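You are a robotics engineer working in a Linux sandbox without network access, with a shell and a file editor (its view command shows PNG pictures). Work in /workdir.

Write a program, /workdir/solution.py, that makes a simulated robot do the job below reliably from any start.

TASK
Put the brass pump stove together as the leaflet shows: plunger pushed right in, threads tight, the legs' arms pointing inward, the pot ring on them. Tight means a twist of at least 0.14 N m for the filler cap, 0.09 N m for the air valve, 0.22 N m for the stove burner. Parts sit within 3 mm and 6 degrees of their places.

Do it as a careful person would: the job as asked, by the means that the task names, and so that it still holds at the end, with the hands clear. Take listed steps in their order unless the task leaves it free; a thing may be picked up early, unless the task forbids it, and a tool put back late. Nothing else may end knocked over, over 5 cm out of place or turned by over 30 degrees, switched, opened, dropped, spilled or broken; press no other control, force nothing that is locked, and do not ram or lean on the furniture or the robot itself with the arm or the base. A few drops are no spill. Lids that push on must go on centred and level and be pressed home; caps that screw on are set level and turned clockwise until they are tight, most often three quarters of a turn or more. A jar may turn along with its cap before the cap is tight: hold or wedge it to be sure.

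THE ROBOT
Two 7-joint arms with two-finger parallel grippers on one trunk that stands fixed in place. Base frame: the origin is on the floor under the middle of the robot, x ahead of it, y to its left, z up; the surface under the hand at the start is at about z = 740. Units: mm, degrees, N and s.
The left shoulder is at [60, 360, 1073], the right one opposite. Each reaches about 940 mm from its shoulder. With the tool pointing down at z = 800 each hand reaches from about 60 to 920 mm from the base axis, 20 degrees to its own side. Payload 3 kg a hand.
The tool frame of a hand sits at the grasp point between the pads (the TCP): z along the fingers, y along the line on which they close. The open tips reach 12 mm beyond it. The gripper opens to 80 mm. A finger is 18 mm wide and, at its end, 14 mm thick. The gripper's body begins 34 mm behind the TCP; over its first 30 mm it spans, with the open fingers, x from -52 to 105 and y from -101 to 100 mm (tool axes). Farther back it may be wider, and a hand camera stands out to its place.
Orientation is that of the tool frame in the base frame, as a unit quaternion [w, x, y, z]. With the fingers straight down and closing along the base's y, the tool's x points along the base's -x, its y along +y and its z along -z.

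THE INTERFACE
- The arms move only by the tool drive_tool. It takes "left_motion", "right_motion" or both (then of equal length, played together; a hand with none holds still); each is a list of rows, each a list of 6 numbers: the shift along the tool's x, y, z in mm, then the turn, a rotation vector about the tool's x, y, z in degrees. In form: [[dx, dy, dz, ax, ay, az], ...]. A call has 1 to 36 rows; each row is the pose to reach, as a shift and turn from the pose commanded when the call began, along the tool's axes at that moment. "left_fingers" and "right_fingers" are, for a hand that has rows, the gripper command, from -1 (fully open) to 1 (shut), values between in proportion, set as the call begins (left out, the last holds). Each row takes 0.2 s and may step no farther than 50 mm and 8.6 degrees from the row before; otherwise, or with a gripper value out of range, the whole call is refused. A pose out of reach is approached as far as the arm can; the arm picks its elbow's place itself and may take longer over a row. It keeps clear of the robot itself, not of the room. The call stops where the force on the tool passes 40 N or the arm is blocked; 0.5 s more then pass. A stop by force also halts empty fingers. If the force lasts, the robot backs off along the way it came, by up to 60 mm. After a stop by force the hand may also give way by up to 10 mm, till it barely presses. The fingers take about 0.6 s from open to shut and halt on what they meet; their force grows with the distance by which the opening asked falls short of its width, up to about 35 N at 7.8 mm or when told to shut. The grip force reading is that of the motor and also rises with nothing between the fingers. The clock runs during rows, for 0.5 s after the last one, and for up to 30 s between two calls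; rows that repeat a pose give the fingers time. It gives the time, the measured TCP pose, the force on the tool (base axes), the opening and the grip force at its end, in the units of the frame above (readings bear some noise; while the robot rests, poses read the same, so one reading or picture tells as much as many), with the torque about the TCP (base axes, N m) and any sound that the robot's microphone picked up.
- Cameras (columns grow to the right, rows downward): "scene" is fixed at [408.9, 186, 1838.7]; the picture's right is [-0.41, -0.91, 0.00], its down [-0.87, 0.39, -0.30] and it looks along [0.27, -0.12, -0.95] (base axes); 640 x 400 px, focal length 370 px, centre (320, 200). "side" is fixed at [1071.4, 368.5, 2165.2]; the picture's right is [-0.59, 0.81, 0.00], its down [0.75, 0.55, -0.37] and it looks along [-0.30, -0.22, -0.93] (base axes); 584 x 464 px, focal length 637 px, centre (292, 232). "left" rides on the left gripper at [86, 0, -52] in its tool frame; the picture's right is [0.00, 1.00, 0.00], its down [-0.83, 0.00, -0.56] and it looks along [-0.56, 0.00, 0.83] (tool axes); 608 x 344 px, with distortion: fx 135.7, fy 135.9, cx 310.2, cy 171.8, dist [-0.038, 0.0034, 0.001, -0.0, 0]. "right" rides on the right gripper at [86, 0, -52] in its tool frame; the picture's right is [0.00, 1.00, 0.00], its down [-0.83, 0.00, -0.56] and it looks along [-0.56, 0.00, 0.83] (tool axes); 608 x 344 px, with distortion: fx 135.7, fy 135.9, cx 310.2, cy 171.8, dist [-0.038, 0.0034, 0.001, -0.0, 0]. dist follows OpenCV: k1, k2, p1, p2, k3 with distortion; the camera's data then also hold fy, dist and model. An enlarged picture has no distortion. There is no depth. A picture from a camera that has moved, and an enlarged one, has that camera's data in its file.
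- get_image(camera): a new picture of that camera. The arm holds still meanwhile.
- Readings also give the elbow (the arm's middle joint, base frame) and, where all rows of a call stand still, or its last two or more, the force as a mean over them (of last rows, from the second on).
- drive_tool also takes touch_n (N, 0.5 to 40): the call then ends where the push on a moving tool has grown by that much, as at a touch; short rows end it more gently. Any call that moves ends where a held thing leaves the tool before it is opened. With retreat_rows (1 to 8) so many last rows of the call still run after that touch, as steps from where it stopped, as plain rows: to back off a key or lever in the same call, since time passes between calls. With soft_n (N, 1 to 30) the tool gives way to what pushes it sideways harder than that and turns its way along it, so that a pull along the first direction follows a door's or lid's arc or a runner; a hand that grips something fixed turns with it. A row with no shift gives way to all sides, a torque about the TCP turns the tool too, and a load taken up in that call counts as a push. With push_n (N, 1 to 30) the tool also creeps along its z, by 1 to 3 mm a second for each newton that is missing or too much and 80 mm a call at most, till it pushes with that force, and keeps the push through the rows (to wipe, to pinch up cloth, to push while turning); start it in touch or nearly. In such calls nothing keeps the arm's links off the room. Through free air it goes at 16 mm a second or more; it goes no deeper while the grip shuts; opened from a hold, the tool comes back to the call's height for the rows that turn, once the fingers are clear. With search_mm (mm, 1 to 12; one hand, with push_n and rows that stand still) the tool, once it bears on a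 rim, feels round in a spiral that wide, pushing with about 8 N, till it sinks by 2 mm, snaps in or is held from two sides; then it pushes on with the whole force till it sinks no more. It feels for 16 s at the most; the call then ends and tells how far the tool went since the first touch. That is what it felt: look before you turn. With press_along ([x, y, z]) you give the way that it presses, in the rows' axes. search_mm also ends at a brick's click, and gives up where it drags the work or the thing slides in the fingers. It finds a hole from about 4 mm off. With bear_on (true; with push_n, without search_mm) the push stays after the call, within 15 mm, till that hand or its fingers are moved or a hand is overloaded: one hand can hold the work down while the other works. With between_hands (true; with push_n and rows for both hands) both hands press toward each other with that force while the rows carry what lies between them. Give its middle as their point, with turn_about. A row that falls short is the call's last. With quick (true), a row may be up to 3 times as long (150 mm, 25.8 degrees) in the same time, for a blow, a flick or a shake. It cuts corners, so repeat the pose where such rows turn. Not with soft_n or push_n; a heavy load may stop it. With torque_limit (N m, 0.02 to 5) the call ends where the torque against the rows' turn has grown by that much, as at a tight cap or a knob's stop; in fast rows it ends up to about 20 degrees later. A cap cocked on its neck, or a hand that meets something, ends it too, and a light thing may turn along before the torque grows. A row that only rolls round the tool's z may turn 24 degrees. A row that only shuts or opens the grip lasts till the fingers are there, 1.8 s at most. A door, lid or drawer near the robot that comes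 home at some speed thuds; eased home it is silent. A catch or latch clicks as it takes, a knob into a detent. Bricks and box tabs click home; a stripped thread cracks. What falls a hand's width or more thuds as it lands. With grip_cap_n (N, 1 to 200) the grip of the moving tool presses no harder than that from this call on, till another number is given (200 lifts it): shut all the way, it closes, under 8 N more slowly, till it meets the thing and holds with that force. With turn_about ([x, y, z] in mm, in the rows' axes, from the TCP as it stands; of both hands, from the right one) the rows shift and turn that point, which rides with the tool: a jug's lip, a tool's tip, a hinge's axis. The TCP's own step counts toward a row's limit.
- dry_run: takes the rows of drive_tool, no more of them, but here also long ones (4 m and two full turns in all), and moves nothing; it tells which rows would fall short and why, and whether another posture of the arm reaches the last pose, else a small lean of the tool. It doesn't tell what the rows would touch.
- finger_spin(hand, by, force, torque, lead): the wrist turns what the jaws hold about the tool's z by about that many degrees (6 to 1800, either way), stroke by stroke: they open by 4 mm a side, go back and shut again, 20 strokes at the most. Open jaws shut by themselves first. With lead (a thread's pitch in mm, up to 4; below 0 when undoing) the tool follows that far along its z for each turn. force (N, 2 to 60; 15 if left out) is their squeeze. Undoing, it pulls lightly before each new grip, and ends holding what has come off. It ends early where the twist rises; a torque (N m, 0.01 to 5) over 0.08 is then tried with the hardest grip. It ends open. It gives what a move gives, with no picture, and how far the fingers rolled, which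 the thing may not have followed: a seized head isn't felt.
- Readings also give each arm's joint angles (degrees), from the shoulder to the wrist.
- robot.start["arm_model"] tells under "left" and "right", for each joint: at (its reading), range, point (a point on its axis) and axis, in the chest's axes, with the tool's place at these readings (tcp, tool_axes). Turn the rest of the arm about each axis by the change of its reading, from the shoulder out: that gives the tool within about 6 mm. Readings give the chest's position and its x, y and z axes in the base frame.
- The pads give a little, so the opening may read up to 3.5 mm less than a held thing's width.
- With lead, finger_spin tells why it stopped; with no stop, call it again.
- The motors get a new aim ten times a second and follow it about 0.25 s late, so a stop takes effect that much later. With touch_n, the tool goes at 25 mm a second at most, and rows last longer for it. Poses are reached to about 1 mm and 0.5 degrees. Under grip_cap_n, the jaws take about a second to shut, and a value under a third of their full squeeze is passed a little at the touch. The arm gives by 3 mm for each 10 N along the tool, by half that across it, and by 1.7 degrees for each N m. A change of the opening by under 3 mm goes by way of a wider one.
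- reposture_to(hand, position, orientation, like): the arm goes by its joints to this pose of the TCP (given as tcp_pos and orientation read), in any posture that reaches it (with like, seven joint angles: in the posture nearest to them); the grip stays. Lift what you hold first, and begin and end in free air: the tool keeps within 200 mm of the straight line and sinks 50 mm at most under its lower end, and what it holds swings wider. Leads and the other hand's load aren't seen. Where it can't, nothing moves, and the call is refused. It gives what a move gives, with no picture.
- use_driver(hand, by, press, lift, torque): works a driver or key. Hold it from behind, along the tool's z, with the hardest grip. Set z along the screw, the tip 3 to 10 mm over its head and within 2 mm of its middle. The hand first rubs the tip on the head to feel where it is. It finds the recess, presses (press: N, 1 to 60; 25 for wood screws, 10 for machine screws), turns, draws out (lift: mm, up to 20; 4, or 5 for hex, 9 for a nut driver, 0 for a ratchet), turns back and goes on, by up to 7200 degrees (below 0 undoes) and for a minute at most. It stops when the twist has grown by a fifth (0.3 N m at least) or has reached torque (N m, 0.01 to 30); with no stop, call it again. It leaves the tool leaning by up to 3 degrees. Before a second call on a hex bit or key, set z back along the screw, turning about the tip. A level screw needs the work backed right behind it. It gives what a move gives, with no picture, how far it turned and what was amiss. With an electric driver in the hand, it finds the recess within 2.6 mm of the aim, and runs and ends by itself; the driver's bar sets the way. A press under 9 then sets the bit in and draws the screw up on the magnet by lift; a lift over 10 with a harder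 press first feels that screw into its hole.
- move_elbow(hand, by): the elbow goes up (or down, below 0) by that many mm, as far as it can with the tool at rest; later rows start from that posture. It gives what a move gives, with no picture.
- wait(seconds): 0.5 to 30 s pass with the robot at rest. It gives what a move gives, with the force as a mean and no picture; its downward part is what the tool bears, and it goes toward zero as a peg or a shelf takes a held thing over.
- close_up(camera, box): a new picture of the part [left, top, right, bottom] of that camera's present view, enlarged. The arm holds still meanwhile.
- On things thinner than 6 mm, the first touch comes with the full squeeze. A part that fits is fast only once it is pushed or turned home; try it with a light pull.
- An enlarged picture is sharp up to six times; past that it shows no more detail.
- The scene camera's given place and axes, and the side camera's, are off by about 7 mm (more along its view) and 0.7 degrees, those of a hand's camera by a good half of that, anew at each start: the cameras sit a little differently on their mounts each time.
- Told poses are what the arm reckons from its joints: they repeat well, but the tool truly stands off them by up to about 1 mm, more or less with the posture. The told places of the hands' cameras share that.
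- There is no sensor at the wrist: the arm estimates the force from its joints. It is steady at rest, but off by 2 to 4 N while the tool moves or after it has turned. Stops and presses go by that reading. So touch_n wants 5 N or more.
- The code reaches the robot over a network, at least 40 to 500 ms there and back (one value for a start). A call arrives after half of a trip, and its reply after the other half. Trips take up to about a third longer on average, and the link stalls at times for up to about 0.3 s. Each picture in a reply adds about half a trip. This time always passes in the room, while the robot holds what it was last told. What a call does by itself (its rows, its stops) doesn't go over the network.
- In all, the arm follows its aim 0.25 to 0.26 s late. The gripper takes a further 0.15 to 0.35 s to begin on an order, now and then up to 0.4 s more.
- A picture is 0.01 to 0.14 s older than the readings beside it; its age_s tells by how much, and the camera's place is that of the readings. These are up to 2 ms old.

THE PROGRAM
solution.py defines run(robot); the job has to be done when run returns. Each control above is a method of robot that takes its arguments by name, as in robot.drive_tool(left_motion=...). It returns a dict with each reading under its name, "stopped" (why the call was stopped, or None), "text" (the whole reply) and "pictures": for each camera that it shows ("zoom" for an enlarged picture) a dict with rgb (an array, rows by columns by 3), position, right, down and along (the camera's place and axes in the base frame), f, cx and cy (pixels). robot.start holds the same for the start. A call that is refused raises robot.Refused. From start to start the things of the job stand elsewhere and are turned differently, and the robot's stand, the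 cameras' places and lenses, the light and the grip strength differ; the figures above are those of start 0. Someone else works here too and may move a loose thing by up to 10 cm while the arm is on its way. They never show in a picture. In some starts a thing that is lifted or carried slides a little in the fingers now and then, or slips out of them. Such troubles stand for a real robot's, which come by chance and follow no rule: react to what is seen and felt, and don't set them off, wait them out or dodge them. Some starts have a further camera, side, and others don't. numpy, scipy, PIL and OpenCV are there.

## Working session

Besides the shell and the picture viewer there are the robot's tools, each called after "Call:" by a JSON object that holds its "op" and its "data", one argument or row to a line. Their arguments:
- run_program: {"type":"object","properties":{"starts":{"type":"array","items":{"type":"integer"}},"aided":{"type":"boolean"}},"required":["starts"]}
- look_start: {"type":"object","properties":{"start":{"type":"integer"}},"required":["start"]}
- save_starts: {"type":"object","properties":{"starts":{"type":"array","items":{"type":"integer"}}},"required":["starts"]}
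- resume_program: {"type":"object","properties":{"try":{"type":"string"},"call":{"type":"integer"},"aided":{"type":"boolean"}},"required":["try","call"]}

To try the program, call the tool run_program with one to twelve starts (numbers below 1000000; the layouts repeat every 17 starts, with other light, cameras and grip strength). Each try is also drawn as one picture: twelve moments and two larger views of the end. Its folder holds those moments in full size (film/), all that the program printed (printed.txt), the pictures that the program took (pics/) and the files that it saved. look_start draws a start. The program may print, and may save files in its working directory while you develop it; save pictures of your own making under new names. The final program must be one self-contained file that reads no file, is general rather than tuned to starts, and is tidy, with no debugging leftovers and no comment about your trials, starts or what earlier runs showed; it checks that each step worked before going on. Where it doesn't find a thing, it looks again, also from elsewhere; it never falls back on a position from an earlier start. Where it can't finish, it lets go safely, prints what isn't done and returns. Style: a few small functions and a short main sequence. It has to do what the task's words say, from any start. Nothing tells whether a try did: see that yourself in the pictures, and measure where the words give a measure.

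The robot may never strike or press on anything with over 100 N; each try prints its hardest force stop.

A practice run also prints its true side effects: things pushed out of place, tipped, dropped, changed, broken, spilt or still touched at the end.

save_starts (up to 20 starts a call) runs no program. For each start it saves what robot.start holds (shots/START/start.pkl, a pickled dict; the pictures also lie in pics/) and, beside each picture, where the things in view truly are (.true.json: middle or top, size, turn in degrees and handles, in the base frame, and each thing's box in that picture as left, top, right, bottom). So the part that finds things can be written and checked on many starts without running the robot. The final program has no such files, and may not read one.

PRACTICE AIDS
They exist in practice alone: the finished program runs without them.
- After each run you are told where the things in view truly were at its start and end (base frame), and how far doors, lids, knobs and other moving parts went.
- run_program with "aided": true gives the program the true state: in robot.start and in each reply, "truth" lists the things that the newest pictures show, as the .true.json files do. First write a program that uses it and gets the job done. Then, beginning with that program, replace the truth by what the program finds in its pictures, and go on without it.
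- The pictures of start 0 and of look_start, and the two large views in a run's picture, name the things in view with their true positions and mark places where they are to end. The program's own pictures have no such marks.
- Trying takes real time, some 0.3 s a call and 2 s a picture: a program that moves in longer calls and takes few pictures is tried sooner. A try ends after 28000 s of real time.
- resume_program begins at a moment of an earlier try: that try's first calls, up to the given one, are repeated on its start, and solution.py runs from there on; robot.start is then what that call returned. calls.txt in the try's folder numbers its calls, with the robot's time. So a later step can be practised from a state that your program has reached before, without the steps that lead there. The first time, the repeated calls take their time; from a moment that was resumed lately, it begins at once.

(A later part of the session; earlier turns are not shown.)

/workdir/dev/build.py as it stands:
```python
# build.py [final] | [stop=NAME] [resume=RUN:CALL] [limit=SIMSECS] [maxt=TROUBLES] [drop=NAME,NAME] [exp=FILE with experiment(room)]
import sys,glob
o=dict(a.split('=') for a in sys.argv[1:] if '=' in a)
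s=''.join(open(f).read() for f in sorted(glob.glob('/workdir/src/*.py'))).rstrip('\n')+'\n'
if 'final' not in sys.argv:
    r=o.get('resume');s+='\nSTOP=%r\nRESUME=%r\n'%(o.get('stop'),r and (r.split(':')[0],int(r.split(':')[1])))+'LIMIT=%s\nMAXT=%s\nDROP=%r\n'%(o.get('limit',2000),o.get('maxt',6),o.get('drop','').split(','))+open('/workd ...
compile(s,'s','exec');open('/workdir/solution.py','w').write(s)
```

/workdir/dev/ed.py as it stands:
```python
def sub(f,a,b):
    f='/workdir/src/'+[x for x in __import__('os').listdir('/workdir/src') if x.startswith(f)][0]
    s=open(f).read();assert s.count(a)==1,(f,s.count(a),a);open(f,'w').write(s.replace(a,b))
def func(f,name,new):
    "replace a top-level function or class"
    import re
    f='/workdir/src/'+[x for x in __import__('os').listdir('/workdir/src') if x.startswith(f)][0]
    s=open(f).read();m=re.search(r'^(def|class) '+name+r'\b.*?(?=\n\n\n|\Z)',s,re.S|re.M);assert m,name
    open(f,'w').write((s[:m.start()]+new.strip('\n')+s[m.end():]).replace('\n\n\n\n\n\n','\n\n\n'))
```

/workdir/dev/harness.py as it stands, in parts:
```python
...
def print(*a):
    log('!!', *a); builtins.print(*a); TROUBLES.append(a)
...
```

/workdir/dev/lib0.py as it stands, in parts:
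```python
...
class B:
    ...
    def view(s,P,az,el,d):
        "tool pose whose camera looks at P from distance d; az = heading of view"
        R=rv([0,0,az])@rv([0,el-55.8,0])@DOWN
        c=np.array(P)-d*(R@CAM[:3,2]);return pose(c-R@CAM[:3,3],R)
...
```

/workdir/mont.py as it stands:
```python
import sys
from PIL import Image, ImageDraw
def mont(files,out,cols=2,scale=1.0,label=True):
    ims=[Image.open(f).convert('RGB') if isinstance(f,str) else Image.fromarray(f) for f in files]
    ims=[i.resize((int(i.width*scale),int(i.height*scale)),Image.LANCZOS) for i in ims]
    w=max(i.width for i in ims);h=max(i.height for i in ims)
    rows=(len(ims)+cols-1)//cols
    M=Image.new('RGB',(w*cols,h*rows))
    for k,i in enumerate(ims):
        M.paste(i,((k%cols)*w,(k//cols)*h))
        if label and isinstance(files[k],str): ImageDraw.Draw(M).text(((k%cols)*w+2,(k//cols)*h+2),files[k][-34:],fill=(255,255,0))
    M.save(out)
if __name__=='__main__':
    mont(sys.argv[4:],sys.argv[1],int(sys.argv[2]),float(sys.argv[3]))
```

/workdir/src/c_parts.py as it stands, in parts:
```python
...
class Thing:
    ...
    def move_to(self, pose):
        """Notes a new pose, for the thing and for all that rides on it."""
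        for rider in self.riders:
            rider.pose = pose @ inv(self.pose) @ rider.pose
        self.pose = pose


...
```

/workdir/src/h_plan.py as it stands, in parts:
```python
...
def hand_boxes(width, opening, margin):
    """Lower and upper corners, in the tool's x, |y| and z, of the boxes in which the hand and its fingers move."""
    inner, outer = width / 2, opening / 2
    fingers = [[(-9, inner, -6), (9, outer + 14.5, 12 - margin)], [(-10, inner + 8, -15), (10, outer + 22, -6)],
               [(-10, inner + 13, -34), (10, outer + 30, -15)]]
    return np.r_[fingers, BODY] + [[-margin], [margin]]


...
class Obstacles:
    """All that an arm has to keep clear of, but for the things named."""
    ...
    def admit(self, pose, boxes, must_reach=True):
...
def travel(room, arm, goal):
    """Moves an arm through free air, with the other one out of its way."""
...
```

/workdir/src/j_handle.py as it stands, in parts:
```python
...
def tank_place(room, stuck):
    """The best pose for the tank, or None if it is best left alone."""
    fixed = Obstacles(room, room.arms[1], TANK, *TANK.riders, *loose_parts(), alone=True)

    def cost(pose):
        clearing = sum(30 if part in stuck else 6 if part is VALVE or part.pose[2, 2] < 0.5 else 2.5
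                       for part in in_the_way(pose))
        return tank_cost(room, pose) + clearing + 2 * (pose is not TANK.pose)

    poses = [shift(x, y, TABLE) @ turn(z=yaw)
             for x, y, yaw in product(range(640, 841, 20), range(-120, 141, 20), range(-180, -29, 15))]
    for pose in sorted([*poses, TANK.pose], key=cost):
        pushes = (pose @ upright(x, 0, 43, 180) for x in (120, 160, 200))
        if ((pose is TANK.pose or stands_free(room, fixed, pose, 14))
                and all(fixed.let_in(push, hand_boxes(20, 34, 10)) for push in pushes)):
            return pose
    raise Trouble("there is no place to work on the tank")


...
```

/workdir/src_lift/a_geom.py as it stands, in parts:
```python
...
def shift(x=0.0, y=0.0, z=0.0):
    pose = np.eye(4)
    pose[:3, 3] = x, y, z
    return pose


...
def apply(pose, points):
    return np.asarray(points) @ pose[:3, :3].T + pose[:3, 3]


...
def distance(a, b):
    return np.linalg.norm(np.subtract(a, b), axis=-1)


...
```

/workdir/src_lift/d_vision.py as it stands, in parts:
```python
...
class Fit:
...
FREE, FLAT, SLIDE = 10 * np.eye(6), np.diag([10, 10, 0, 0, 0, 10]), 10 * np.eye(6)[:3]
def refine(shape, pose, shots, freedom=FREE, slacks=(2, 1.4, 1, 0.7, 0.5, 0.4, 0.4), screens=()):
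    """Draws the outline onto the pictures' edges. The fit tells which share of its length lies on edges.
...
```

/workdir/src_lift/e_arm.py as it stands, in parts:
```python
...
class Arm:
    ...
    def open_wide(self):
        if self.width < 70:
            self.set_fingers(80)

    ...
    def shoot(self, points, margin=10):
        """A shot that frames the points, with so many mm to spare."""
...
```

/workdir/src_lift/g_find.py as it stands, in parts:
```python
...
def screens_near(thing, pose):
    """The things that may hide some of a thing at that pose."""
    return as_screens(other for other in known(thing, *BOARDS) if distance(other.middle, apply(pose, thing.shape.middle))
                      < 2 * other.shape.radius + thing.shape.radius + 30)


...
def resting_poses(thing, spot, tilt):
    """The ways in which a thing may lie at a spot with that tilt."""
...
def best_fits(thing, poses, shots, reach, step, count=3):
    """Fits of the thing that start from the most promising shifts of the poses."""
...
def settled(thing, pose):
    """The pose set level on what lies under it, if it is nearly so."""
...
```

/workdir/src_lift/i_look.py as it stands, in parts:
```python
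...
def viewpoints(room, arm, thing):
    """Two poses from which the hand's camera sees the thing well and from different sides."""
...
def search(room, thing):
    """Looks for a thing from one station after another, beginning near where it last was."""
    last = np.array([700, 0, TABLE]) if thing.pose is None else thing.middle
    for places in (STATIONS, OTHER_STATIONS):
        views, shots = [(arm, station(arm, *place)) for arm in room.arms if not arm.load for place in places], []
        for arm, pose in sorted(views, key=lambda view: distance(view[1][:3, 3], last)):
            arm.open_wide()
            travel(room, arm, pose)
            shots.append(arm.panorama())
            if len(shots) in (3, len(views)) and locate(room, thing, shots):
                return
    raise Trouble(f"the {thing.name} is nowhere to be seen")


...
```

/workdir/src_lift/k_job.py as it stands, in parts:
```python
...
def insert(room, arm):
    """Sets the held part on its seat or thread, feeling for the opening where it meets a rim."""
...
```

Call:
{"op": "run_program", "data": {
  "starts": [7,2,12,16,0,9],
  "aided": true
}}

```text
start 7: the program ran to its end; ended at 459 s after 192 calls; force stops 0; side effects: none; picture: runs/033_start7/film.png
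truly, at the start (base frame, mm): brass stove tank middle [865.0, 10.0, 798.0], turned -90.0 degrees; pump plunger middle [649.0, -307.0, 773.0], turned -178.0 degrees; spirit dish middle [633.0, 99.0, 746.0], turned 39.0 degrees; flame ring middle [728.0, -299.0, 761.0], turned -88.0 degrees; flame spreader middle [660.0, -77.0, 748.0], turned 142.0 degrees; stove leg middle [822.0, -276.0, 838.0], turned 2.0 degrees; stove leg middle [823.0, -336.0, 838.0], turned 2.0 degrees; stove leg middle [825.0, -396.0, 838.0], turned 2.0 degrees; pot ring middle [799.0, 288.0, 768.0], turned -90.0 degrees; filler cap middle [760.0, 155.0, 757.0], turned 71.0 degrees; air valve middle [572.0, 221.0, 754.0], turned 66.0 degrees; stove burner middle [733.0, -97.0, 774.0], turned -152.0 degrees; grate board middle [754.0, 288.0, 752.0], turned -90.0 degrees; burner board middle [743.0, -298.0, 761.0], turned -88.0 degrees
truly, at the end (base frame, mm): brass stove tank middle [681.0, -40.0, 798.0], turned -100.0 degrees; pump plunger middle [649.0, -307.0, 773.0], turned -178.0 degrees; spirit dish middle [633.0, 99.0, 746.0], turned 39.0 degrees; flame ring middle [728.0, -299.0, 761.0], turned -88.0 degrees; flame spreader middle [657.0, 202.0, 760.0], turned 138.0 degrees; stove leg middle [822.0, -276.0, 838.0], turned 2.0 degrees; stove leg middle [823.0, -336.0, 838.0], turned 2.0 degrees; stove leg middle [825.0, -396.0, 838.0], turned 2.0 degrees; pot ring middle [799.0, 288.0, 768.0], turned -90.0 degrees; filler cap middle [760.0, 155.0, 757.0], turned 71.0 degrees; air valve middle [572.0, 221.0, 754.0], turned 66.0 degrees; stove burner middle [656.0, -468.0, 774.0], turned -109.0 degrees; burner board middle [743.0, -298.0, 761.0], turned -88.0 degrees; stove leaflet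 middle [1067.0, 73.0, 873.0], turned -90.0 degrees; grate board middle [754.0, 288.0, 752.0], turned -90.0 degrees
Trouble: the burner is not where it was thought to be.
Trouble: the flame spreader is not where it was thought to be.

start 2: the program ran to its end; ended at 346 s after 166 calls; force stops 0; side effects: none; picture: runs/033_start2/film.png
truly, at the start (base frame, mm): brass stove tank middle [776.0, 10.0, 798.0], turned 86.0 degrees; pump plunger middle [663.0, -333.0, 773.0], turned -170.0 degrees; spirit dish middle [603.0, 270.0, 746.0], turned 17.0 degrees; flame ring middle [741.0, -314.0, 761.0], turned -80.0 degrees; flame spreader middle [901.0, -246.0, 748.0], turned 51.0 degrees; stove leg middle [830.0, -279.0, 838.0], turned 10.0 degrees; stove leg middle [840.0, -338.0, 838.0], turned 10.0 degrees; stove leg middle [850.0, -397.0, 838.0], turned 10.0 degrees; pot ring middle [810.0, 280.0, 768.0], turned -90.0 degrees; filler cap middle [676.0, 445.0, 751.0], turned -17.0 degrees; air valve middle [921.0, 236.0, 754.0], turned -84.0 degrees; stove burner middle [627.0, 12.0, 774.0], turned 105.0 degrees; grate board middle [765.0, 280.0, 752.0], turned -90.0 degrees; burner board middle [755.0, -311.0, 761.0], turned -80.0 degrees
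truly, at the end (base frame, mm): brass stove tank middle [696.0, -27.0, 798.0], turned -83.0 degrees; pump plunger middle [663.0, -333.0, 773.0], turned -170.0 degrees; spirit dish middle [603.0, 270.0, 746.0], turned 17.0 degrees; flame ring middle [741.0, -314.0, 761.0], turned -80.0 degrees; flame spreader middle [901.0, -246.0, 748.0], turned 51.0 degrees; stove leg middle [830.0, -279.0, 838.0], turned 10.0 degrees; stove leg middle [840.0, -338.0, 838.0], turned 10.0 degrees; stove leg middle [850.0, -397.0, 838.0], turned 10.0 degrees; pot ring middle [810.0, 280.0, 768.0], turned -90.0 degrees; filler cap middle [676.0, 445.0, 751.0], turned -17.0 degrees; air valve middle [921.0, 236.0, 754.0], turned -84.0 degrees; stove burner middle [736.0, -485.0, 774.0], turned 61.0 degrees; grate board middle [765.0, 280.0, 752.0], turned -90.0 degrees; stove leaflet middle [1108.0, 12.0, 873.0], turned -71.0 degrees; burner board middle [755.0, -311.0, 761.0], turned -80.0 degrees

start 12: the program ran to its end; ended at 510 s after 189 calls; force stops 0; side effects: none; picture: runs/033_start12/film.png
truly, at the start (base frame, mm): brass stove tank middle [790.0, -69.0, 798.0], turned 179.0 degrees; pump plunger middle [651.0, -306.0, 773.0], turned -180.0 degrees; spirit dish middle [638.0, -40.0, 746.0], turned 133.0 degrees; flame ring middle [721.0, -214.0, 761.0], turned -161.0 degrees; flame spreader middle [713.0, -451.0, 748.0], turned 118.0 degrees; stove leg middle [824.0, -280.0, 838.0], turned 0.0 degrees; stove leg middle [824.0, -340.0, 838.0], turned 0.0 degrees; stove leg middle [824.0, -400.0, 838.0], turned 0.0 degrees; pot ring middle [830.0, 156.0, 758.0], turned 165.0 degrees; filler cap middle [692.0, 447.0, 751.0], turned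 -60.0 degrees; air valve middle [704.0, 212.0, 766.0], turned -22.0 degrees; stove burner middle [635.0, -88.0, 774.0], turned -108.0 degrees; burner board middle [745.0, -300.0, 761.0], turned -90.0 degrees; grate board middle [761.0, 281.0, 752.0], turned -89.0 degrees
truly, at the end (base frame, mm): brass stove tank middle [712.0, -13.0, 798.0], turned -90.0 degrees; pump plunger middle [651.0, -306.0, 773.0], turned -180.0 degrees; spirit dish middle [705.0, 540.0, 746.0], turned 177.0 degrees; flame ring middle [721.0, -214.0, 761.0], turned -161.0 degrees; flame spreader middle [713.0, -451.0, 748.0], turned 118.0 degrees; stove leg middle [824.0, -280.0, 838.0], turned 0.0 degrees; stove leg middle [824.0, -340.0, 838.0], turned 0.0 degrees; stove leg middle [824.0, -400.0, 838.0], turned 0.0 degrees; pot ring middle [830.0, 156.0, 758.0], turned 165.0 degrees; filler cap middle [692.0, 447.0, 751.0], turned -60.0 degrees; air valve middle [704.0, 212.0, 766.0], turned -22.0 degrees; stove burner middle [641.0, -531.0, 774.0], turned 19.0 degrees; burner board middle [745.0, -300.0, 761.0], turned -90.0 degrees; stove leaflet middle [1071.0, 109.0, 873.0], turned -90.0 degrees; grate board middle [761.0, 281.0, 752.0], turned -89.0 degrees

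start 16: the program ran to its end; ended at 309 s after 147 calls; force stops 0; side effects: none; picture: runs/033_start16/film.png
truly, at the start (base frame, mm): brass stove tank middle [800.0, -11.0, 798.0], turned 20.0 degrees; pump plunger middle [664.0, -311.0, 773.0], turned 174.0 degrees; spirit dish middle [620.0, 193.0, 758.0], turned 38.0 degrees; flame ring middle [744.0, -313.0, 761.0], turned -96.0 degrees; flame spreader middle [817.0, -483.0, 748.0], turned -92.0 degrees; stove leg middle [839.0, -302.0, 838.0], turned -6.0 degrees; stove leg middle [833.0, -362.0, 838.0], turned -6.0 degrees; stove leg middle [827.0, -422.0, 838.0], turned -6.0 degrees; pot ring middle [802.0, 262.0, 768.0], turned -97.0 degrees; filler cap middle [691.0, 440.0, 751.0], turned 48.0 degrees; air valve middle [573.0, 88.0, 754.0], turned 65.0 degrees; stove burner middle [667.0, -415.0, 786.0], turned 79.0 degrees; grate board middle [757.0, 268.0, 752.0], turned -97.0 degrees; burner board middle [758.0, -315.0, 761.0], turned -96.0 degrees
truly, at the end (base frame, mm): brass stove tank middle [658.0, -20.0, 798.0], turned -81.0 degrees; pump plunger middle [664.0, -311.0, 773.0], turned 174.0 degrees; spirit dish middle [620.0, 193.0, 758.0], turned 38.0 degrees; flame ring middle [744.0, -313.0, 761.0], turned -96.0 degrees; flame spreader middle [817.0, -483.0, 748.0], turned -92.0 degrees; stove leg middle [839.0, -302.0, 838.0], turned -6.0 degrees; stove leg middle [833.0, -362.0, 838.0], turned -6.0 degrees; stove leg middle [827.0, -422.0, 838.0], turned -6.0 degrees; pot ring middle [802.0, 262.0, 768.0], turned -97.0 degrees; filler cap middle [691.0, 440.0, 751.0], turned 48.0 degrees; air valve middle [573.0, 88.0, 754.0], turned 65.0 degrees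; stove burner middle [667.0, -415.0, 786.0], turned 79.0 degrees; grate board middle [757.0, 268.0, 752.0], turned -97.0 degrees; burner board middle [758.0, -315.0, 761.0], turned -96.0 degrees; stove leaflet middle [1068.0, -95.0, 873.0], turned -92.0 degrees

start 0: the program ran to its end; ended at 372 s after 177 calls; force stops 0; side effects: none; picture: runs/033_start0/film.png
truly, at the start (base frame, mm): brass stove tank middle [867.0, 7.0, 798.0], turned -66.0 degrees; pump plunger middle [651.0, -306.0, 773.0], turned -180.0 degrees; spirit dish middle [664.0, -95.0, 746.0], turned -141.0 degrees; flame ring middle [730.0, -300.0, 761.0], turned -90.0 degrees; flame spreader middle [740.0, -218.0, 760.0], turned 99.0 degrees; stove leg middle [824.0, -280.0, 838.0], turned 0.0 degrees; stove leg middle [824.0, -340.0, 838.0], turned 0.0 degrees; stove leg middle [824.0, -400.0, 838.0], turned 0.0 degrees; pot ring middle [810.0, 305.0, 768.0], turned -101.0 degrees; filler cap middle [689.0, 467.0, 756.0], turned -123.0 degrees; air valve middle [710.0, 51.0, 754.0], turned 109.0 degrees; stove burner middle [598.0, 10.0, 774.0], turned 166.0 degrees; burner board middle [745.0, -300.0, 761.0], turned -90.0 degrees; grate board middle [766.0, 313.0, 752.0], turned -101.0 degrees
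truly, at the end (base frame, mm): brass stove tank middle [680.0, -86.0, 798.0], turned -116.0 degrees; pump plunger middle [651.0, -306.0, 773.0], turned -180.0 degrees; spirit dish middle [720.0, -485.0, 746.0], turned 174.0 degrees; flame ring middle [730.0, -300.0, 761.0], turned -90.0 degrees; flame spreader middle [740.0, -218.0, 760.0], turned 99.0 degrees; stove leg middle [824.0, -280.0, 838.0], turned 0.0 degrees; stove leg middle [824.0, -340.0, 838.0], turned 0.0 degrees; stove leg middle [824.0, -400.0, 838.0], turned 0.0 degrees; pot ring middle [810.0, 305.0, 768.0], turned -101.0 degrees; filler cap middle [689.0, 467.0, 756.0], turned -123.0 degrees; air valve middle [710.0, 51.0, 754.0], turned 109.0 degrees; stove burner middle [655.0, 157.0, 774.0], turned 166.0 degrees; burner board middle [745.0, -300.0, 761.0], turned -90.0 degrees; grate board middle [766.0, 313.0, 752.0], turned -101.0 degrees; stove leaflet middle [1111.0, 22.0, 873.0], turned -92.0 degrees

start 9: the program ran to its end; ended at 370 s after 165 calls; force stops 0; side effects: none; picture: runs/033_start9/film.png
truly, at the start (base frame, mm): brass stove tank middle [850.0, -20.0, 798.0], turned 31.0 degrees; pump plunger middle [651.0, -306.0, 773.0], turned -180.0 degrees; spirit dish middle [630.0, -37.0, 746.0], turned -118.0 degrees; flame ring middle [747.0, -222.0, 761.0], turned 115.0 degrees; flame spreader middle [731.0, -470.0, 748.0], turned -36.0 degrees; stove leg middle [824.0, -280.0, 838.0], turned 0.0 degrees; stove leg middle [824.0, -340.0, 838.0], turned 0.0 degrees; stove leg middle [824.0, -400.0, 838.0], turned 0.0 degrees; pot ring middle [773.0, 267.0, 768.0], turned -93.0 degrees; filler cap middle [664.0, 440.0, 751.0], turned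 -123.0 degrees; air valve middle [703.0, 138.0, 754.0], turned -144.0 degrees; stove burner middle [680.0, -483.0, 760.0], turned 172.0 degrees; grate board middle [728.0, 270.0, 752.0], turned -93.0 degrees; burner board middle [745.0, -300.0, 761.0], turned -90.0 degrees
truly, at the end (base frame, mm): brass stove tank middle [666.0, -21.0, 798.0], turned -80.0 degrees; pump plunger middle [651.0, -306.0, 773.0], turned -180.0 degrees; spirit dish middle [763.0, 425.0, 746.0], turned -63.0 degrees; flame ring middle [747.0, -222.0, 761.0], turned 115.0 degrees; flame spreader middle [731.0, -470.0, 748.0], turned -36.0 degrees; stove leg middle [824.0, -280.0, 838.0], turned 0.0 degrees; stove leg middle [824.0, -340.0, 838.0], turned 0.0 degrees; stove leg middle [824.0, -400.0, 838.0], turned 0.0 degrees; pot ring middle [773.0, 267.0, 768.0], turned -93.0 degrees; filler cap middle [664.0, 440.0, 751.0], turned -123.0 degrees; air valve middle [703.0, 138.0, 754.0], turned -144.0 degrees; stove burner middle [680.0, -483.0, 760.0], turned 172.0 degrees; grate board middle [728.0, 270.0, 752.0], turned -93.0 degrees; burner board middle [745.0, -300.0, 761.0], turned -90.0 degrees; stove leaflet middle [1099.0, 46.0, 873.0], turned -90.0 degrees
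Trouble: the spirit dish has slipped out of the fingers.
```

```bash
cd /workdir && python dev/lg.py '033*'
```

```text
== 033_start0
#89 141s PLACE_TANK TANK; take burner L^0; low0.7; take dish R^0; low0.6; take tank R^12; take tank R^24; take tank R^0
  #153 sight tank sh 0.64/0.64 d [-0.5 0.1 0] [0 0 -0.1] ERR[-1.9 0.2 0] tilt 0/0 yaw0.4; take tank L^0
#177 371s CAP
#177 371s END CPU113 REAL421
== 033_start12
#88 180s PLACE_TANK TANK; take burner L^0; take burner R^90; low0.7; take dish L^0; low0.3; take tank L^12; take tank R^0; take tank L^0; take tank R^0
#189 509s CAP
#189 509s END CPU171 REAL562
== 033_start16
#89 154s PLACE_TANK TANK; take tank R^0; take tank L^0; take tank R^0; take tank R^0
#147 307s CAP
#147 307s END CPU70 REAL326
== 033_start2
#89 135s PLACE_TANK TANK; take burner R^0; low-0.6; take tank L^12; take tank R^0; take tank R^0; take tank L^0
#166 345s CAP
#166 345s END CPU94 REAL391
== 033_start7
  #80 inspect spreader True sh 0.46/0.33/0.33 [660.7 -77.3 748.5] tilt0 yaw-0 d1 ERR[12.7 -21.3 0.5] tilt 0/0
#89 157s PLACE_TANK TANK; take burner R^0
  #93 sight burner sh 0.03/0.07 d [0 0 0] [0 0 0] ERR[4.6 35.2 13.9] tilt 0/72
  #93 !! Trouble: the burner is not where it was thought to be.
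  #106 inspect burner False sh 0.15/0.15/0.13 [733.6 -96.8 773.9] tilt0 yaw-0 d0 ERR[4.6 35.2 13.9] tilt 0/72; take burner R^18; low0.4; take spreader L^0
  #148 sight spreader sh 0.04/0.06 d [0 0 0] [0 0 0] ERR[12.7 -21.3 0.5] tilt 0/0
  #148 !! Trouble: the spreader is not where it was thought to be.
  #160 inspect spreader True sh 0.48/0.41/0.41 [647.2 -57.4 751.8] tilt2 yaw0 d24 ERR[-0.8 -1.4 3.8] tilt 2/0; take spreader L^2
  #164 sight spreader sh 0.32/0.34 d [-1. 3.1 0] [0 0 -1.] ERR[-1.8 1.6 3.8] tilt 2/0
  #169 sight_load spreader sh 0.47/0.38 d [0.3 0.2 -1.1] [1.2 1.8 0] ERR[-1.6 1.3 2.2] tilt 2/2; low2.2; take tank R^0
#192 458s CAP
#192 458s END CPU151 REAL502
== 033_start9
#87 144s PLACE_TANK TANK; take dish L^0
  #94 stop stopped in row 24 (left hand): the held thing left the tool; the commanded
  #94 !! Trouble: the dish has slipped out of the fingers.; take tank R^0; take tank L^0; take tank R^0; take tank R^0
  #154 sight tank sh 0.57/0.57 d [-1.7 1.5 0] [0 0 -0.1] ERR[-1.8 1.4 0] tilt 0/0 yaw0.4
#165 369s CAP
#165 369s END CPU98 REAL409
```

```bash
cd /workdir && python dev/lg.py '033_start7' 60 125 -a | cut -c1-170; awk '$1>=68 && $1<=92' runs/033_start7/trace.txt | sed 's/  */ /g' | python -c "
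import sys,re
for l in sys.stdin:
    g=re.findall(r'\[(.*?)\]',l); print(l.split()[0], g[0],'|',g[3])"; ls runs/033_start7 | head -50
```

```text
== 033_start7
  #61 inspect pot ring True sh 0.67/0.67/0.67 [799.5 288.3 768.2] tilt0 yaw-90 d0 ERR[0.5 0.3 0.2] tilt 0/0 yaw0.1
  #66 inspect ring True sh 0.74/0.74/0.34 [728.7 -298.5 761.] tilt0 yaw-0 d0 ERR[0.7 0.5 0] tilt 0/0
  #71 inspect dish True sh 0.69/0.69/0.52 [633. 99.1 746.] tilt0 yaw-1 d0 ERR[0 0.1 0] tilt 0/0
  #76 inspect burner True sh 0.64/0.63/0.17 [733.6 -96.8 773.9] tilt0 yaw-0 d1 ERR[0.6 0.2 -0.1] tilt 0/0
  #80 inspect spreader True sh 0.46/0.33/0.33 [660.7 -77.3 748.5] tilt0 yaw-0 d1 ERR[12.7 -21.3 0.5] tilt 0/0
  #85 inspect cap True sh 0.62/0.60/0.46 [760.3 155.7 756.7] tilt35 yaw1 d0 ERR[0.3 0.7 -0.3] tilt 35/33
  #89 inspect valve True sh 0.63/0.59/0.54 [572.4 221.3 753.8] tilt0 yaw65 d1 ERR[0.4 0.3 -0.2] tilt 0/0 yaw-0.9
#89 157s PLACE_TANK TANK
  #89 take burner right [0 0 29.8] at [0 0 59.] open56 cost0.0
  #93 sight burner sh 0.03/0.07 d [0 0 0] [0 0 0] ERR[4.6 35.2 13.9] tilt 0/72
  #93 !! Trouble: the burner is not where it was thought to be.
  #100 inspect tank True sh 0.60/0.60/0.54 [865. 16.1 798.] tilt0 yaw-90 d0 ERR[0.1 0.5 0] tilt 0/0 yaw0.1
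  #106 inspect burner False sh 0.15/0.15/0.13 [733.6 -96.8 773.9] tilt0 yaw-0 d0 ERR[4.6 35.2 13.9] tilt 0/72
68 710 180 855 |  570 -351 1120
70 709 19 856 |  570 -351 1120
72  569 349 1120 |  570 -350 1120
73  569 349 1120 |  740 -177 889
75  568 349 1120 | 739 -17 889
77  569 349 1120 | 737 3 856
79  569 349 1120 |  666 -158 854
81  569 349 1120 |  569 -352 1120
82 766 236 863 |  570 -351 1120
84 767 75 864 |  569 -352 1120
86 648 141 862 |  570 -351 1120
88 648 301 861 |  570 -351 1120
90 648 301 861 |  570 -351 1120
91  570 350 1120 |  570 -351 1120
92  570 350 1120 | 734 -97 844
calls.txt
ck192.pkl
ck89.pkl
film
film.png
log.txt
pics
printed.txt
s0057.pkl
s0061.pkl
s0066.pkl
s0071.pkl
s0076.pkl
s0080.pkl
s0085.pkl
s0089.pkl
s0093.pkl
s0100.pkl
s0106.pkl
s0127.pkl
s0130.pkl
s0135.pkl
s0144.pkl
s0148.pkl
s0155.pkl
s0160.pkl
s0164.pkl
s0169.pkl
s0178.pkl
s0182.pkl
s0192.pkl
solution.py
trace.txt
v0057.jpg
v0061.jpg
v0066.jpg
v0071.jpg
v0076.jpg
v0080.jpg
v0085.jpg
v0089.jpg
v0093.jpg
v0100.jpg
v0106.jpg
v0127.jpg
v0130.jpg
v0135.jpg
v0144.jpg
v0148.jpg
v0155.jpg
```

```bash
cd /workdir && python mont.py v/m.png 3 0.8 runs/033_start7/v0080.jpg runs/033_start7/v0106.jpg runs/033_start7/v0160.jpg
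```

```text
(no output)
```

View /workdir/v/m.png

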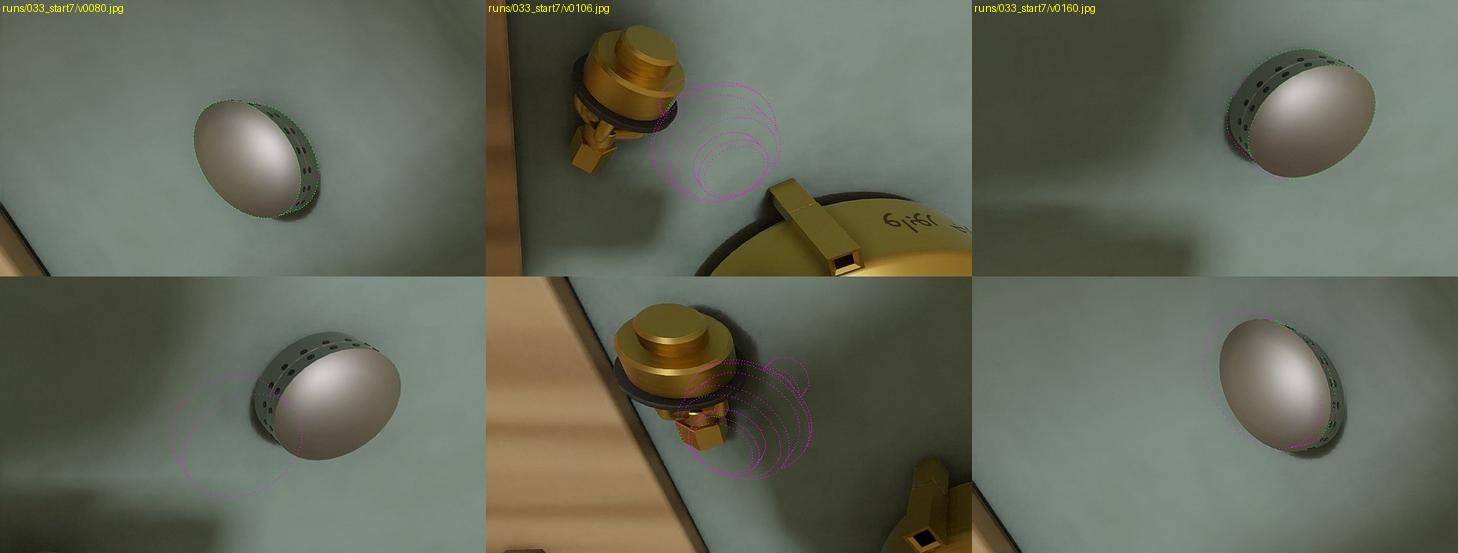

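```bash
cd /workdir && python - <<'E'
import sys; sys.path.insert(0,'dev')
from ed import *
func('i','inspect','''
def likeliest(thing, pose, shots, reach):
    """The best fit of a thing near a pose, lying that way or any other."""
    step, middle = 1.2 + thing.shape.radius / 50, apply(pose, thing.shape.middle)
    fits = best_fits(thing, [shift(z=z) @ pose for z in (0, -4, 4, -8, 8)], shots, reach, step, 1)
    for tilt in thing.tilts + thing.leanings:
        fits += best_fits(thing, resting_poses(thing, middle, tilt), shots, reach, step, 2)
    return max(fits, key=lambda fit: fit.merit, default=Fit(pose, 0, 0))


def inspect(room, thing):
    """Looks closely from two sides at where the thing should be, and notes how it lies if it is there."""
    arm, shots = min(room.arms, key=lambda arm: (bool(arm.load), distance(arm.shoulder, thing.middle))), []
    reach = 16 + thing.shape.radius / 8
    arm.open_wide()
    for pose in viewpoints(room, arm, thing):
        travel(room, arm, pose)
        shots.append(arm.shoot(thing.points, reach + 8))
    best = likeliest(thing, thing.pose, shots, reach)
    if distance(apply(best.pose, thing.shape.middle), thing.middle) > 8:
        best = likeliest(thing, best.pose, shots, reach)
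    screens = screens_near(thing, best.pose)
    singly = [refine(thing.shape, best.pose, [shot], FREE, (0.5,), screens) for shot in shots]
    thing.in_doubt = best.share < 0.42 or any(fit.share < 0.22 and fit.length > best.length / 4 for fit in singly)
    if not thing.in_doubt:
        thing.move_to(settled(thing, best.pose))
    return not thing.in_doubt
''')
sub('i','''        for arm, pose in sorted(views, key=lambda view: distance(view[1][:3, 3], last)):
            arm.open_wide()''','''        views = [(arm, pose) for arm, pose in views if Obstacles(room, arm).admit(pose, hand_boxes(0, 80, 10))]
        for arm, pose in sorted(views, key=lambda view: distance(view[1][:3, 3], last)):
            arm.open_wide()''')
sub('j','"""The best pose for the tank, or None if it is best left alone."""','"""The best pose for the tank, which may be the one that it has."""')
E
python dev/build.py
```

```text
(no output)
```

Call:
{"op": "run_program", "data": {
  "starts": [7,2,12,4,9,11],
  "aided": true
}}

```text
start 7: the program ran to its end; ended at 1235 s after 585 calls; force stops 0; side effects: none; picture: runs/034_start7/film.png
truly, at the start (base frame, mm): brass stove tank middle [865.0, 10.0, 798.0], turned -90.0 degrees; pump plunger middle [649.0, -307.0, 773.0], turned -178.0 degrees; spirit dish middle [633.0, 99.0, 746.0], turned 39.0 degrees; flame ring middle [728.0, -299.0, 761.0], turned -88.0 degrees; flame spreader middle [660.0, -77.0, 748.0], turned 142.0 degrees; stove leg middle [822.0, -276.0, 838.0], turned 2.0 degrees; stove leg middle [823.0, -336.0, 838.0], turned 2.0 degrees; stove leg middle [825.0, -396.0, 838.0], turned 2.0 degrees; pot ring middle [799.0, 288.0, 768.0], turned -90.0 degrees; filler cap middle [760.0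, 155.0, 757.0], turned 71.0 degrees; air valve middle [572.0, 221.0, 754.0], turned 66.0 degrees; stove burner middle [733.0, -97.0, 774.0], turned -152.0 degrees; grate board middle [754.0, 288.0, 752.0], turned -90.0 degrees; burner board middle [743.0, -298.0, 761.0], turned -88.0 degrees
truly, at the end (base frame, mm): brass stove tank middle [687.0, -28.0, 798.0], turned -100.0 degrees; pump plunger middle [672.0, -105.0, 775.0], turned 169.0 degrees; spirit dish middle [689.0, -23.0, 846.0], turned -32.0 degrees; flame ring middle [688.0, -22.0, 898.0], turned -54.0 degrees; flame spreader middle [688.0, -22.0, 911.0], turned 177.0 degrees; stove leg middle [738.0, -64.0, 850.0], turned -40.0 degrees; stove leg middle [699.0, 41.0, 850.0], turned 80.0 degrees; stove leg middle [627.0, -44.0, 850.0], turned -160.0 degrees; pot ring middle [688.0, -23.0, 935.0], turned -42.0 degrees; filler cap middle [645.0, 14.0, 830.0], turned 155.0 degrees; air valve middle [645.0, 14.0, 847.0], turned 154.0 degrees; stove burner middle [688.0, -23.0, 877.0], turned -168.0 degrees; burner board middle [743.0, -298.0, 761.0], turned -88.0 degrees; grate board middle [754.0, 288.0, 752.0], turned -90.0 degrees
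Trouble: the filler cap is not where it was thought to be.

start 2: the program ran to its end; ended at 1149 s after 585 calls; force stops 0; side effects: none; picture: runs/034_start2/film.png
truly, at the start (base frame, mm): brass stove tank middle [776.0, 10.0, 798.0], turned 86.0 degrees; pump plunger middle [663.0, -333.0, 773.0], turned -170.0 degrees; spirit dish middle [603.0, 270.0, 746.0], turned 17.0 degrees; flame ring middle [741.0, -314.0, 761.0], turned -80.0 degrees; flame spreader middle [901.0, -246.0, 748.0], turned 51.0 degrees; stove leg middle [830.0, -279.0, 838.0], turned 10.0 degrees; stove leg middle [840.0, -338.0, 838.0], turned 10.0 degrees; stove leg middle [850.0, -397.0, 838.0], turned 10.0 degrees; pot ring middle [810.0, 280.0, 768.0], turned -90.0 degrees; filler cap middle [676.0, 445.0, 751.0], turned -17.0 degrees; air valve middle [921.0, 236.0, 754.0], turned -84.0 degrees; stove burner middle [627.0, 12.0, 774.0], turned 105.0 degrees; grate board middle [765.0, 280.0, 752.0], turned -90.0 degrees; burner board middle [755.0, -311.0, 761.0], turned -80.0 degrees
truly, at the end (base frame, mm): brass stove tank middle [694.0, -30.0, 798.0], turned -82.0 degrees; pump plunger middle [704.0, -107.0, 775.0], turned -172.0 degrees; spirit dish middle [693.0, -23.0, 846.0], turned -20.0 degrees; flame ring middle [693.0, -23.0, 898.0], turned -72.0 degrees; flame spreader middle [693.0, -24.0, 911.0], turned 134.0 degrees; stove leg middle [753.0, -48.0, 850.0], turned -22.0 degrees; stove leg middle [684.0, 40.0, 850.0], turned 98.0 degrees; stove leg middle [641.0, -65.0, 850.0], turned -142.0 degrees; pot ring middle [693.0, -24.0, 935.0], turned -82.0 degrees; filler cap middle [641.0, -3.0, 830.0], turned -114.0 degrees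; air valve middle [641.0, -3.0, 847.0], turned 113.0 degrees; stove burner middle [693.0, -24.0, 877.0], turned 68.0 degrees; burner board middle [757.0, -314.0, 761.0], turned -81.0 degrees; grate board middle [765.0, 280.0, 752.0], turned -90.0 degrees

start 12: the program ran to its end; ended at 1460 s after 646 calls; force stops 0; side effects: none; picture: runs/034_start12/film.png
truly, at the start (base frame, mm): brass stove tank middle [790.0, -69.0, 798.0], turned 179.0 degrees; pump plunger middle [651.0, -306.0, 773.0], turned -180.0 degrees; spirit dish middle [638.0, -40.0, 746.0], turned 133.0 degrees; flame ring middle [721.0, -214.0, 761.0], turned -161.0 degrees; flame spreader middle [713.0, -451.0, 748.0], turned 118.0 degrees; stove leg middle [824.0, -280.0, 838.0], turned 0.0 degrees; stove leg middle [824.0, -340.0, 838.0], turned 0.0 degrees; stove leg middle [824.0, -400.0, 838.0], turned 0.0 degrees; pot ring middle [830.0, 156.0, 758.0], turned 165.0 degrees; filler cap middle [692.0, 447.0, 751.0], turned -60.0 degrees; air valve middle [704.0, 212.0, 766.0], turned -22.0 degrees; stove burner middle [635.0, -88.0, 774.0], turned -108.0 degrees; burner board middle [745.0, -300.0, 761.0], turned -90.0 degrees; grate board middle [761.0, 281.0, 752.0], turned -89.0 degrees
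truly, at the end (base frame, mm): brass stove tank middle [669.0, -22.0, 798.0], turned -90.0 degrees; pump plunger middle [669.0, -100.0, 775.0], turned -180.0 degrees; spirit dish middle [669.0, -17.0, 846.0], turned 164.0 degrees; flame ring middle [669.0, -17.0, 898.0], turned -147.0 degrees; flame spreader middle [669.0, -17.0, 911.0], turned 73.0 degrees; stove leg middle [725.0, -50.0, 850.0], turned -30.0 degrees; stove leg middle [669.0, 49.0, 850.0], turned 90.0 degrees; stove leg middle [613.0, -50.0, 850.0], turned -150.0 degrees; pot ring middle [669.0, -16.0, 935.0], turned 90.0 degrees; filler cap middle [620.0, 11.0, 830.0], turned -153.0 degrees; air valve middle [620.0, 11.0, 847.0], turned -30.0 degrees; stove burner middle [669.0, -17.0, 877.0], turned 98.0 degrees; burner board middle [745.0, -300.0, 761.0], turned -90.0 degrees; grate board middle [761.0, 281.0, 752.0], turned -89.0 degrees
Trouble: the spirit dish has slipped out of the fingers.

start 4: the program ran to its end; ended at 923 s after 513 calls; force stops 0; side effects: none; picture: runs/034_start4/film.png
truly, at the start (base frame, mm): brass stove tank middle [701.0, 39.0, 798.0], turned 138.0 degrees; pump plunger middle [651.0, -255.0, 773.0], turned -180.0 degrees; spirit dish middle [645.0, 437.0, 758.0], turned 170.0 degrees; flame ring middle [730.0, -250.0, 761.0], turned -90.0 degrees; flame spreader middle [600.0, -160.0, 755.0], turned -70.0 degrees; stove leg middle [824.0, -230.0, 838.0], turned 0.0 degrees; stove leg middle [824.0, -290.0, 838.0], turned 0.0 degrees; stove leg middle [824.0, -350.0, 838.0], turned 0.0 degrees; pot ring middle [799.0, 352.0, 768.0], turned -92.0 degrees; filler cap middle [803.0, 233.0, 763.0], turned 133.0 degrees; air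 valve middle [921.0, 293.0, 754.0], turned 151.0 degrees; stove burner middle [877.0, -149.0, 786.0], turned -157.0 degrees; burner board middle [745.0, -250.0, 761.0], turned -90.0 degrees
truly, at the end (base frame, mm): brass stove tank middle [694.0, 36.0, 798.0], turned -92.0 degrees; pump plunger middle [691.0, -42.0, 775.0], turned 178.0 degrees; spirit dish middle [694.0, 41.0, 846.0], turned 138.0 degrees; flame ring middle [693.0, 41.0, 898.0], turned -58.0 degrees; flame spreader middle [693.0, 41.0, 911.0], turned 92.0 degrees; stove leg middle [749.0, 7.0, 850.0], turned -32.0 degrees; stove leg middle [696.0, 106.0, 850.0], turned 88.0 degrees; stove leg middle [636.0, 11.0, 850.0], turned -152.0 degrees; pot ring middle [694.0, 41.0, 935.0], turned -32.0 degrees; filler cap middle [646.0, 71.0, 830.0], turned 162.0 degrees; air valve middle [646.0, 71.0, 847.0], turned -32.0 degrees; stove burner middle [694.0, 41.0, 877.0], turned 176.0 degrees; grate board middle [754.0, 354.0, 752.0], turned -92.0 degrees; burner board middle [745.0, -250.0, 761.0], turned -90.0 degrees

start 9: the program ran to its end; ended at 1206 s after 574 calls; force stops 0; side effects: none; picture: runs/034_start9/film.png
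truly, at the start (base frame, mm): brass stove tank middle [850.0, -20.0, 798.0], turned 31.0 degrees; pump plunger middle [651.0, -306.0, 773.0], turned -180.0 degrees; spirit dish middle [630.0, -37.0, 746.0], turned -118.0 degrees; flame ring middle [747.0, -222.0, 761.0], turned 115.0 degrees; flame spreader middle [731.0, -470.0, 748.0], turned -36.0 degrees; stove leg middle [824.0, -280.0, 838.0], turned 0.0 degrees; stove leg middle [824.0, -340.0, 838.0], turned 0.0 degrees; stove leg middle [824.0, -400.0, 838.0], turned 0.0 degrees; pot ring middle [773.0, 267.0, 768.0], turned -93.0 degrees; filler cap middle [664.0, 440.0, 751.0], turned -123.0 degrees; air valve middle [703.0, 138.0, 754.0], turned -144.0 degrees; stove burner middle [680.0, -483.0, 760.0], turned 172.0 degrees; grate board middle [728.0, 270.0, 752.0], turned -93.0 degrees; burner board middle [745.0, -300.0, 761.0], turned -90.0 degrees
truly, at the end (base frame, mm): brass stove tank middle [652.0, 14.0, 798.0], turned -73.0 degrees; pump plunger middle [675.0, -60.0, 775.0], turned 17.0 degrees; spirit dish middle [650.0, 20.0, 846.0], turned -133.0 degrees; flame ring middle [650.0, 20.0, 898.0], turned 148.0 degrees; flame spreader middle [650.0, 20.0, 911.0], turned -3.0 degrees; stove leg middle [714.0, 5.0, 850.0], turned -13.0 degrees; stove leg middle [631.0, 82.0, 850.0], turned 107.0 degrees; stove leg middle [606.0, -29.0, 850.0], turned -133.0 degrees; pot ring middle [650.0, 20.0, 935.0], turned -73.0 degrees; filler cap middle [595.0, 32.0, 830.0], turned 150.0 degrees; air valve middle [595.0, 32.0, 847.0], turned -28.0 degrees; stove burner middle [650.0, 20.0, 877.0], turned 24.0 degrees; grate board middle [728.0, 270.0, 752.0], turned -93.0 degrees; burner board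 middle [745.0, -301.0, 761.0], turned -90.0 degrees
Trouble: the pump plunger is not where it was thought to be.
Trouble: the pump plunger has moved.
Trouble: the spirit dish is not where it was thought to be.

start 11: the program ran to its end; ended at 620 s after 334 calls; force stops 0; side effects: none; picture: runs/034_start11/film.png
truly, at the start (base frame, mm): brass stove tank middle [705.0, -2.0, 798.0], turned -3.0 degrees; pump plunger middle [651.0, -256.0, 773.0], turned -180.0 degrees; spirit dish middle [585.0, 286.0, 746.0], turned -112.0 degrees; flame ring middle [801.0, -150.0, 761.0], turned 100.0 degrees; flame spreader middle [928.0, -228.0, 748.0], turned -72.0 degrees; stove leg middle [824.0, -230.0, 838.0], turned 0.0 degrees; stove leg middle [824.0, -290.0, 838.0], turned 0.0 degrees; stove leg middle [824.0, -350.0, 838.0], turned 0.0 degrees; pot ring middle [865.0, 207.0, 756.0], turned -86.0 degrees; filler cap middle [591.0, 434.0, 751.0], turned -84.0 degrees; air valve middle [873.0, 65.0, 754.0], turned 14.0 degrees; stove burner middle [775.0, -402.0, 774.0], turned -162.0 degrees; burner board middle [745.0, -250.0, 761.0], turned -90.0 degrees; grate board middle [777.0, 331.0, 752.0], turned -88.0 degrees
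truly, at the end (base frame, mm): brass stove tank middle [659.0, 45.0, 798.0], turned -84.0 degrees; pump plunger middle [651.0, -256.0, 773.0], turned -180.0 degrees; spirit dish middle [585.0, 286.0, 746.0], turned -112.0 degrees; flame ring middle [801.0, -150.0, 761.0], turned 100.0 degrees; flame spreader middle [928.0, -228.0, 748.0], turned -72.0 degrees; stove leg middle [824.0, -230.0, 838.0], turned 0.0 degrees; stove leg middle [824.0, -290.0, 838.0], turned 0.0 degrees; stove leg middle [824.0, -350.0, 838.0], turned 0.0 degrees; pot ring middle [865.0, 207.0, 756.0], turned -86.0 degrees; filler cap middle [608.0, 73.0, 830.0], turned -123.0 degrees; air valve middle [873.0, 65.0, 754.0], turned 14.0 degrees; stove burner middle [775.0, -402.0, 774.0], turned -162.0 degrees; burner board middle [745.0, -250.0, 761.0], turned -90.0 degrees; grate board middle [777.0, 331.0, 752.0], turned -88.0 degrees
Trouble: the fingers met something beside the air valve.
Trouble: the fingers met something beside the air valve.
Trouble: the fingers met something beside the air valve.
Trouble: the fingers met something beside the air valve.
Trouble: the fingers met something beside the air valve.
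```

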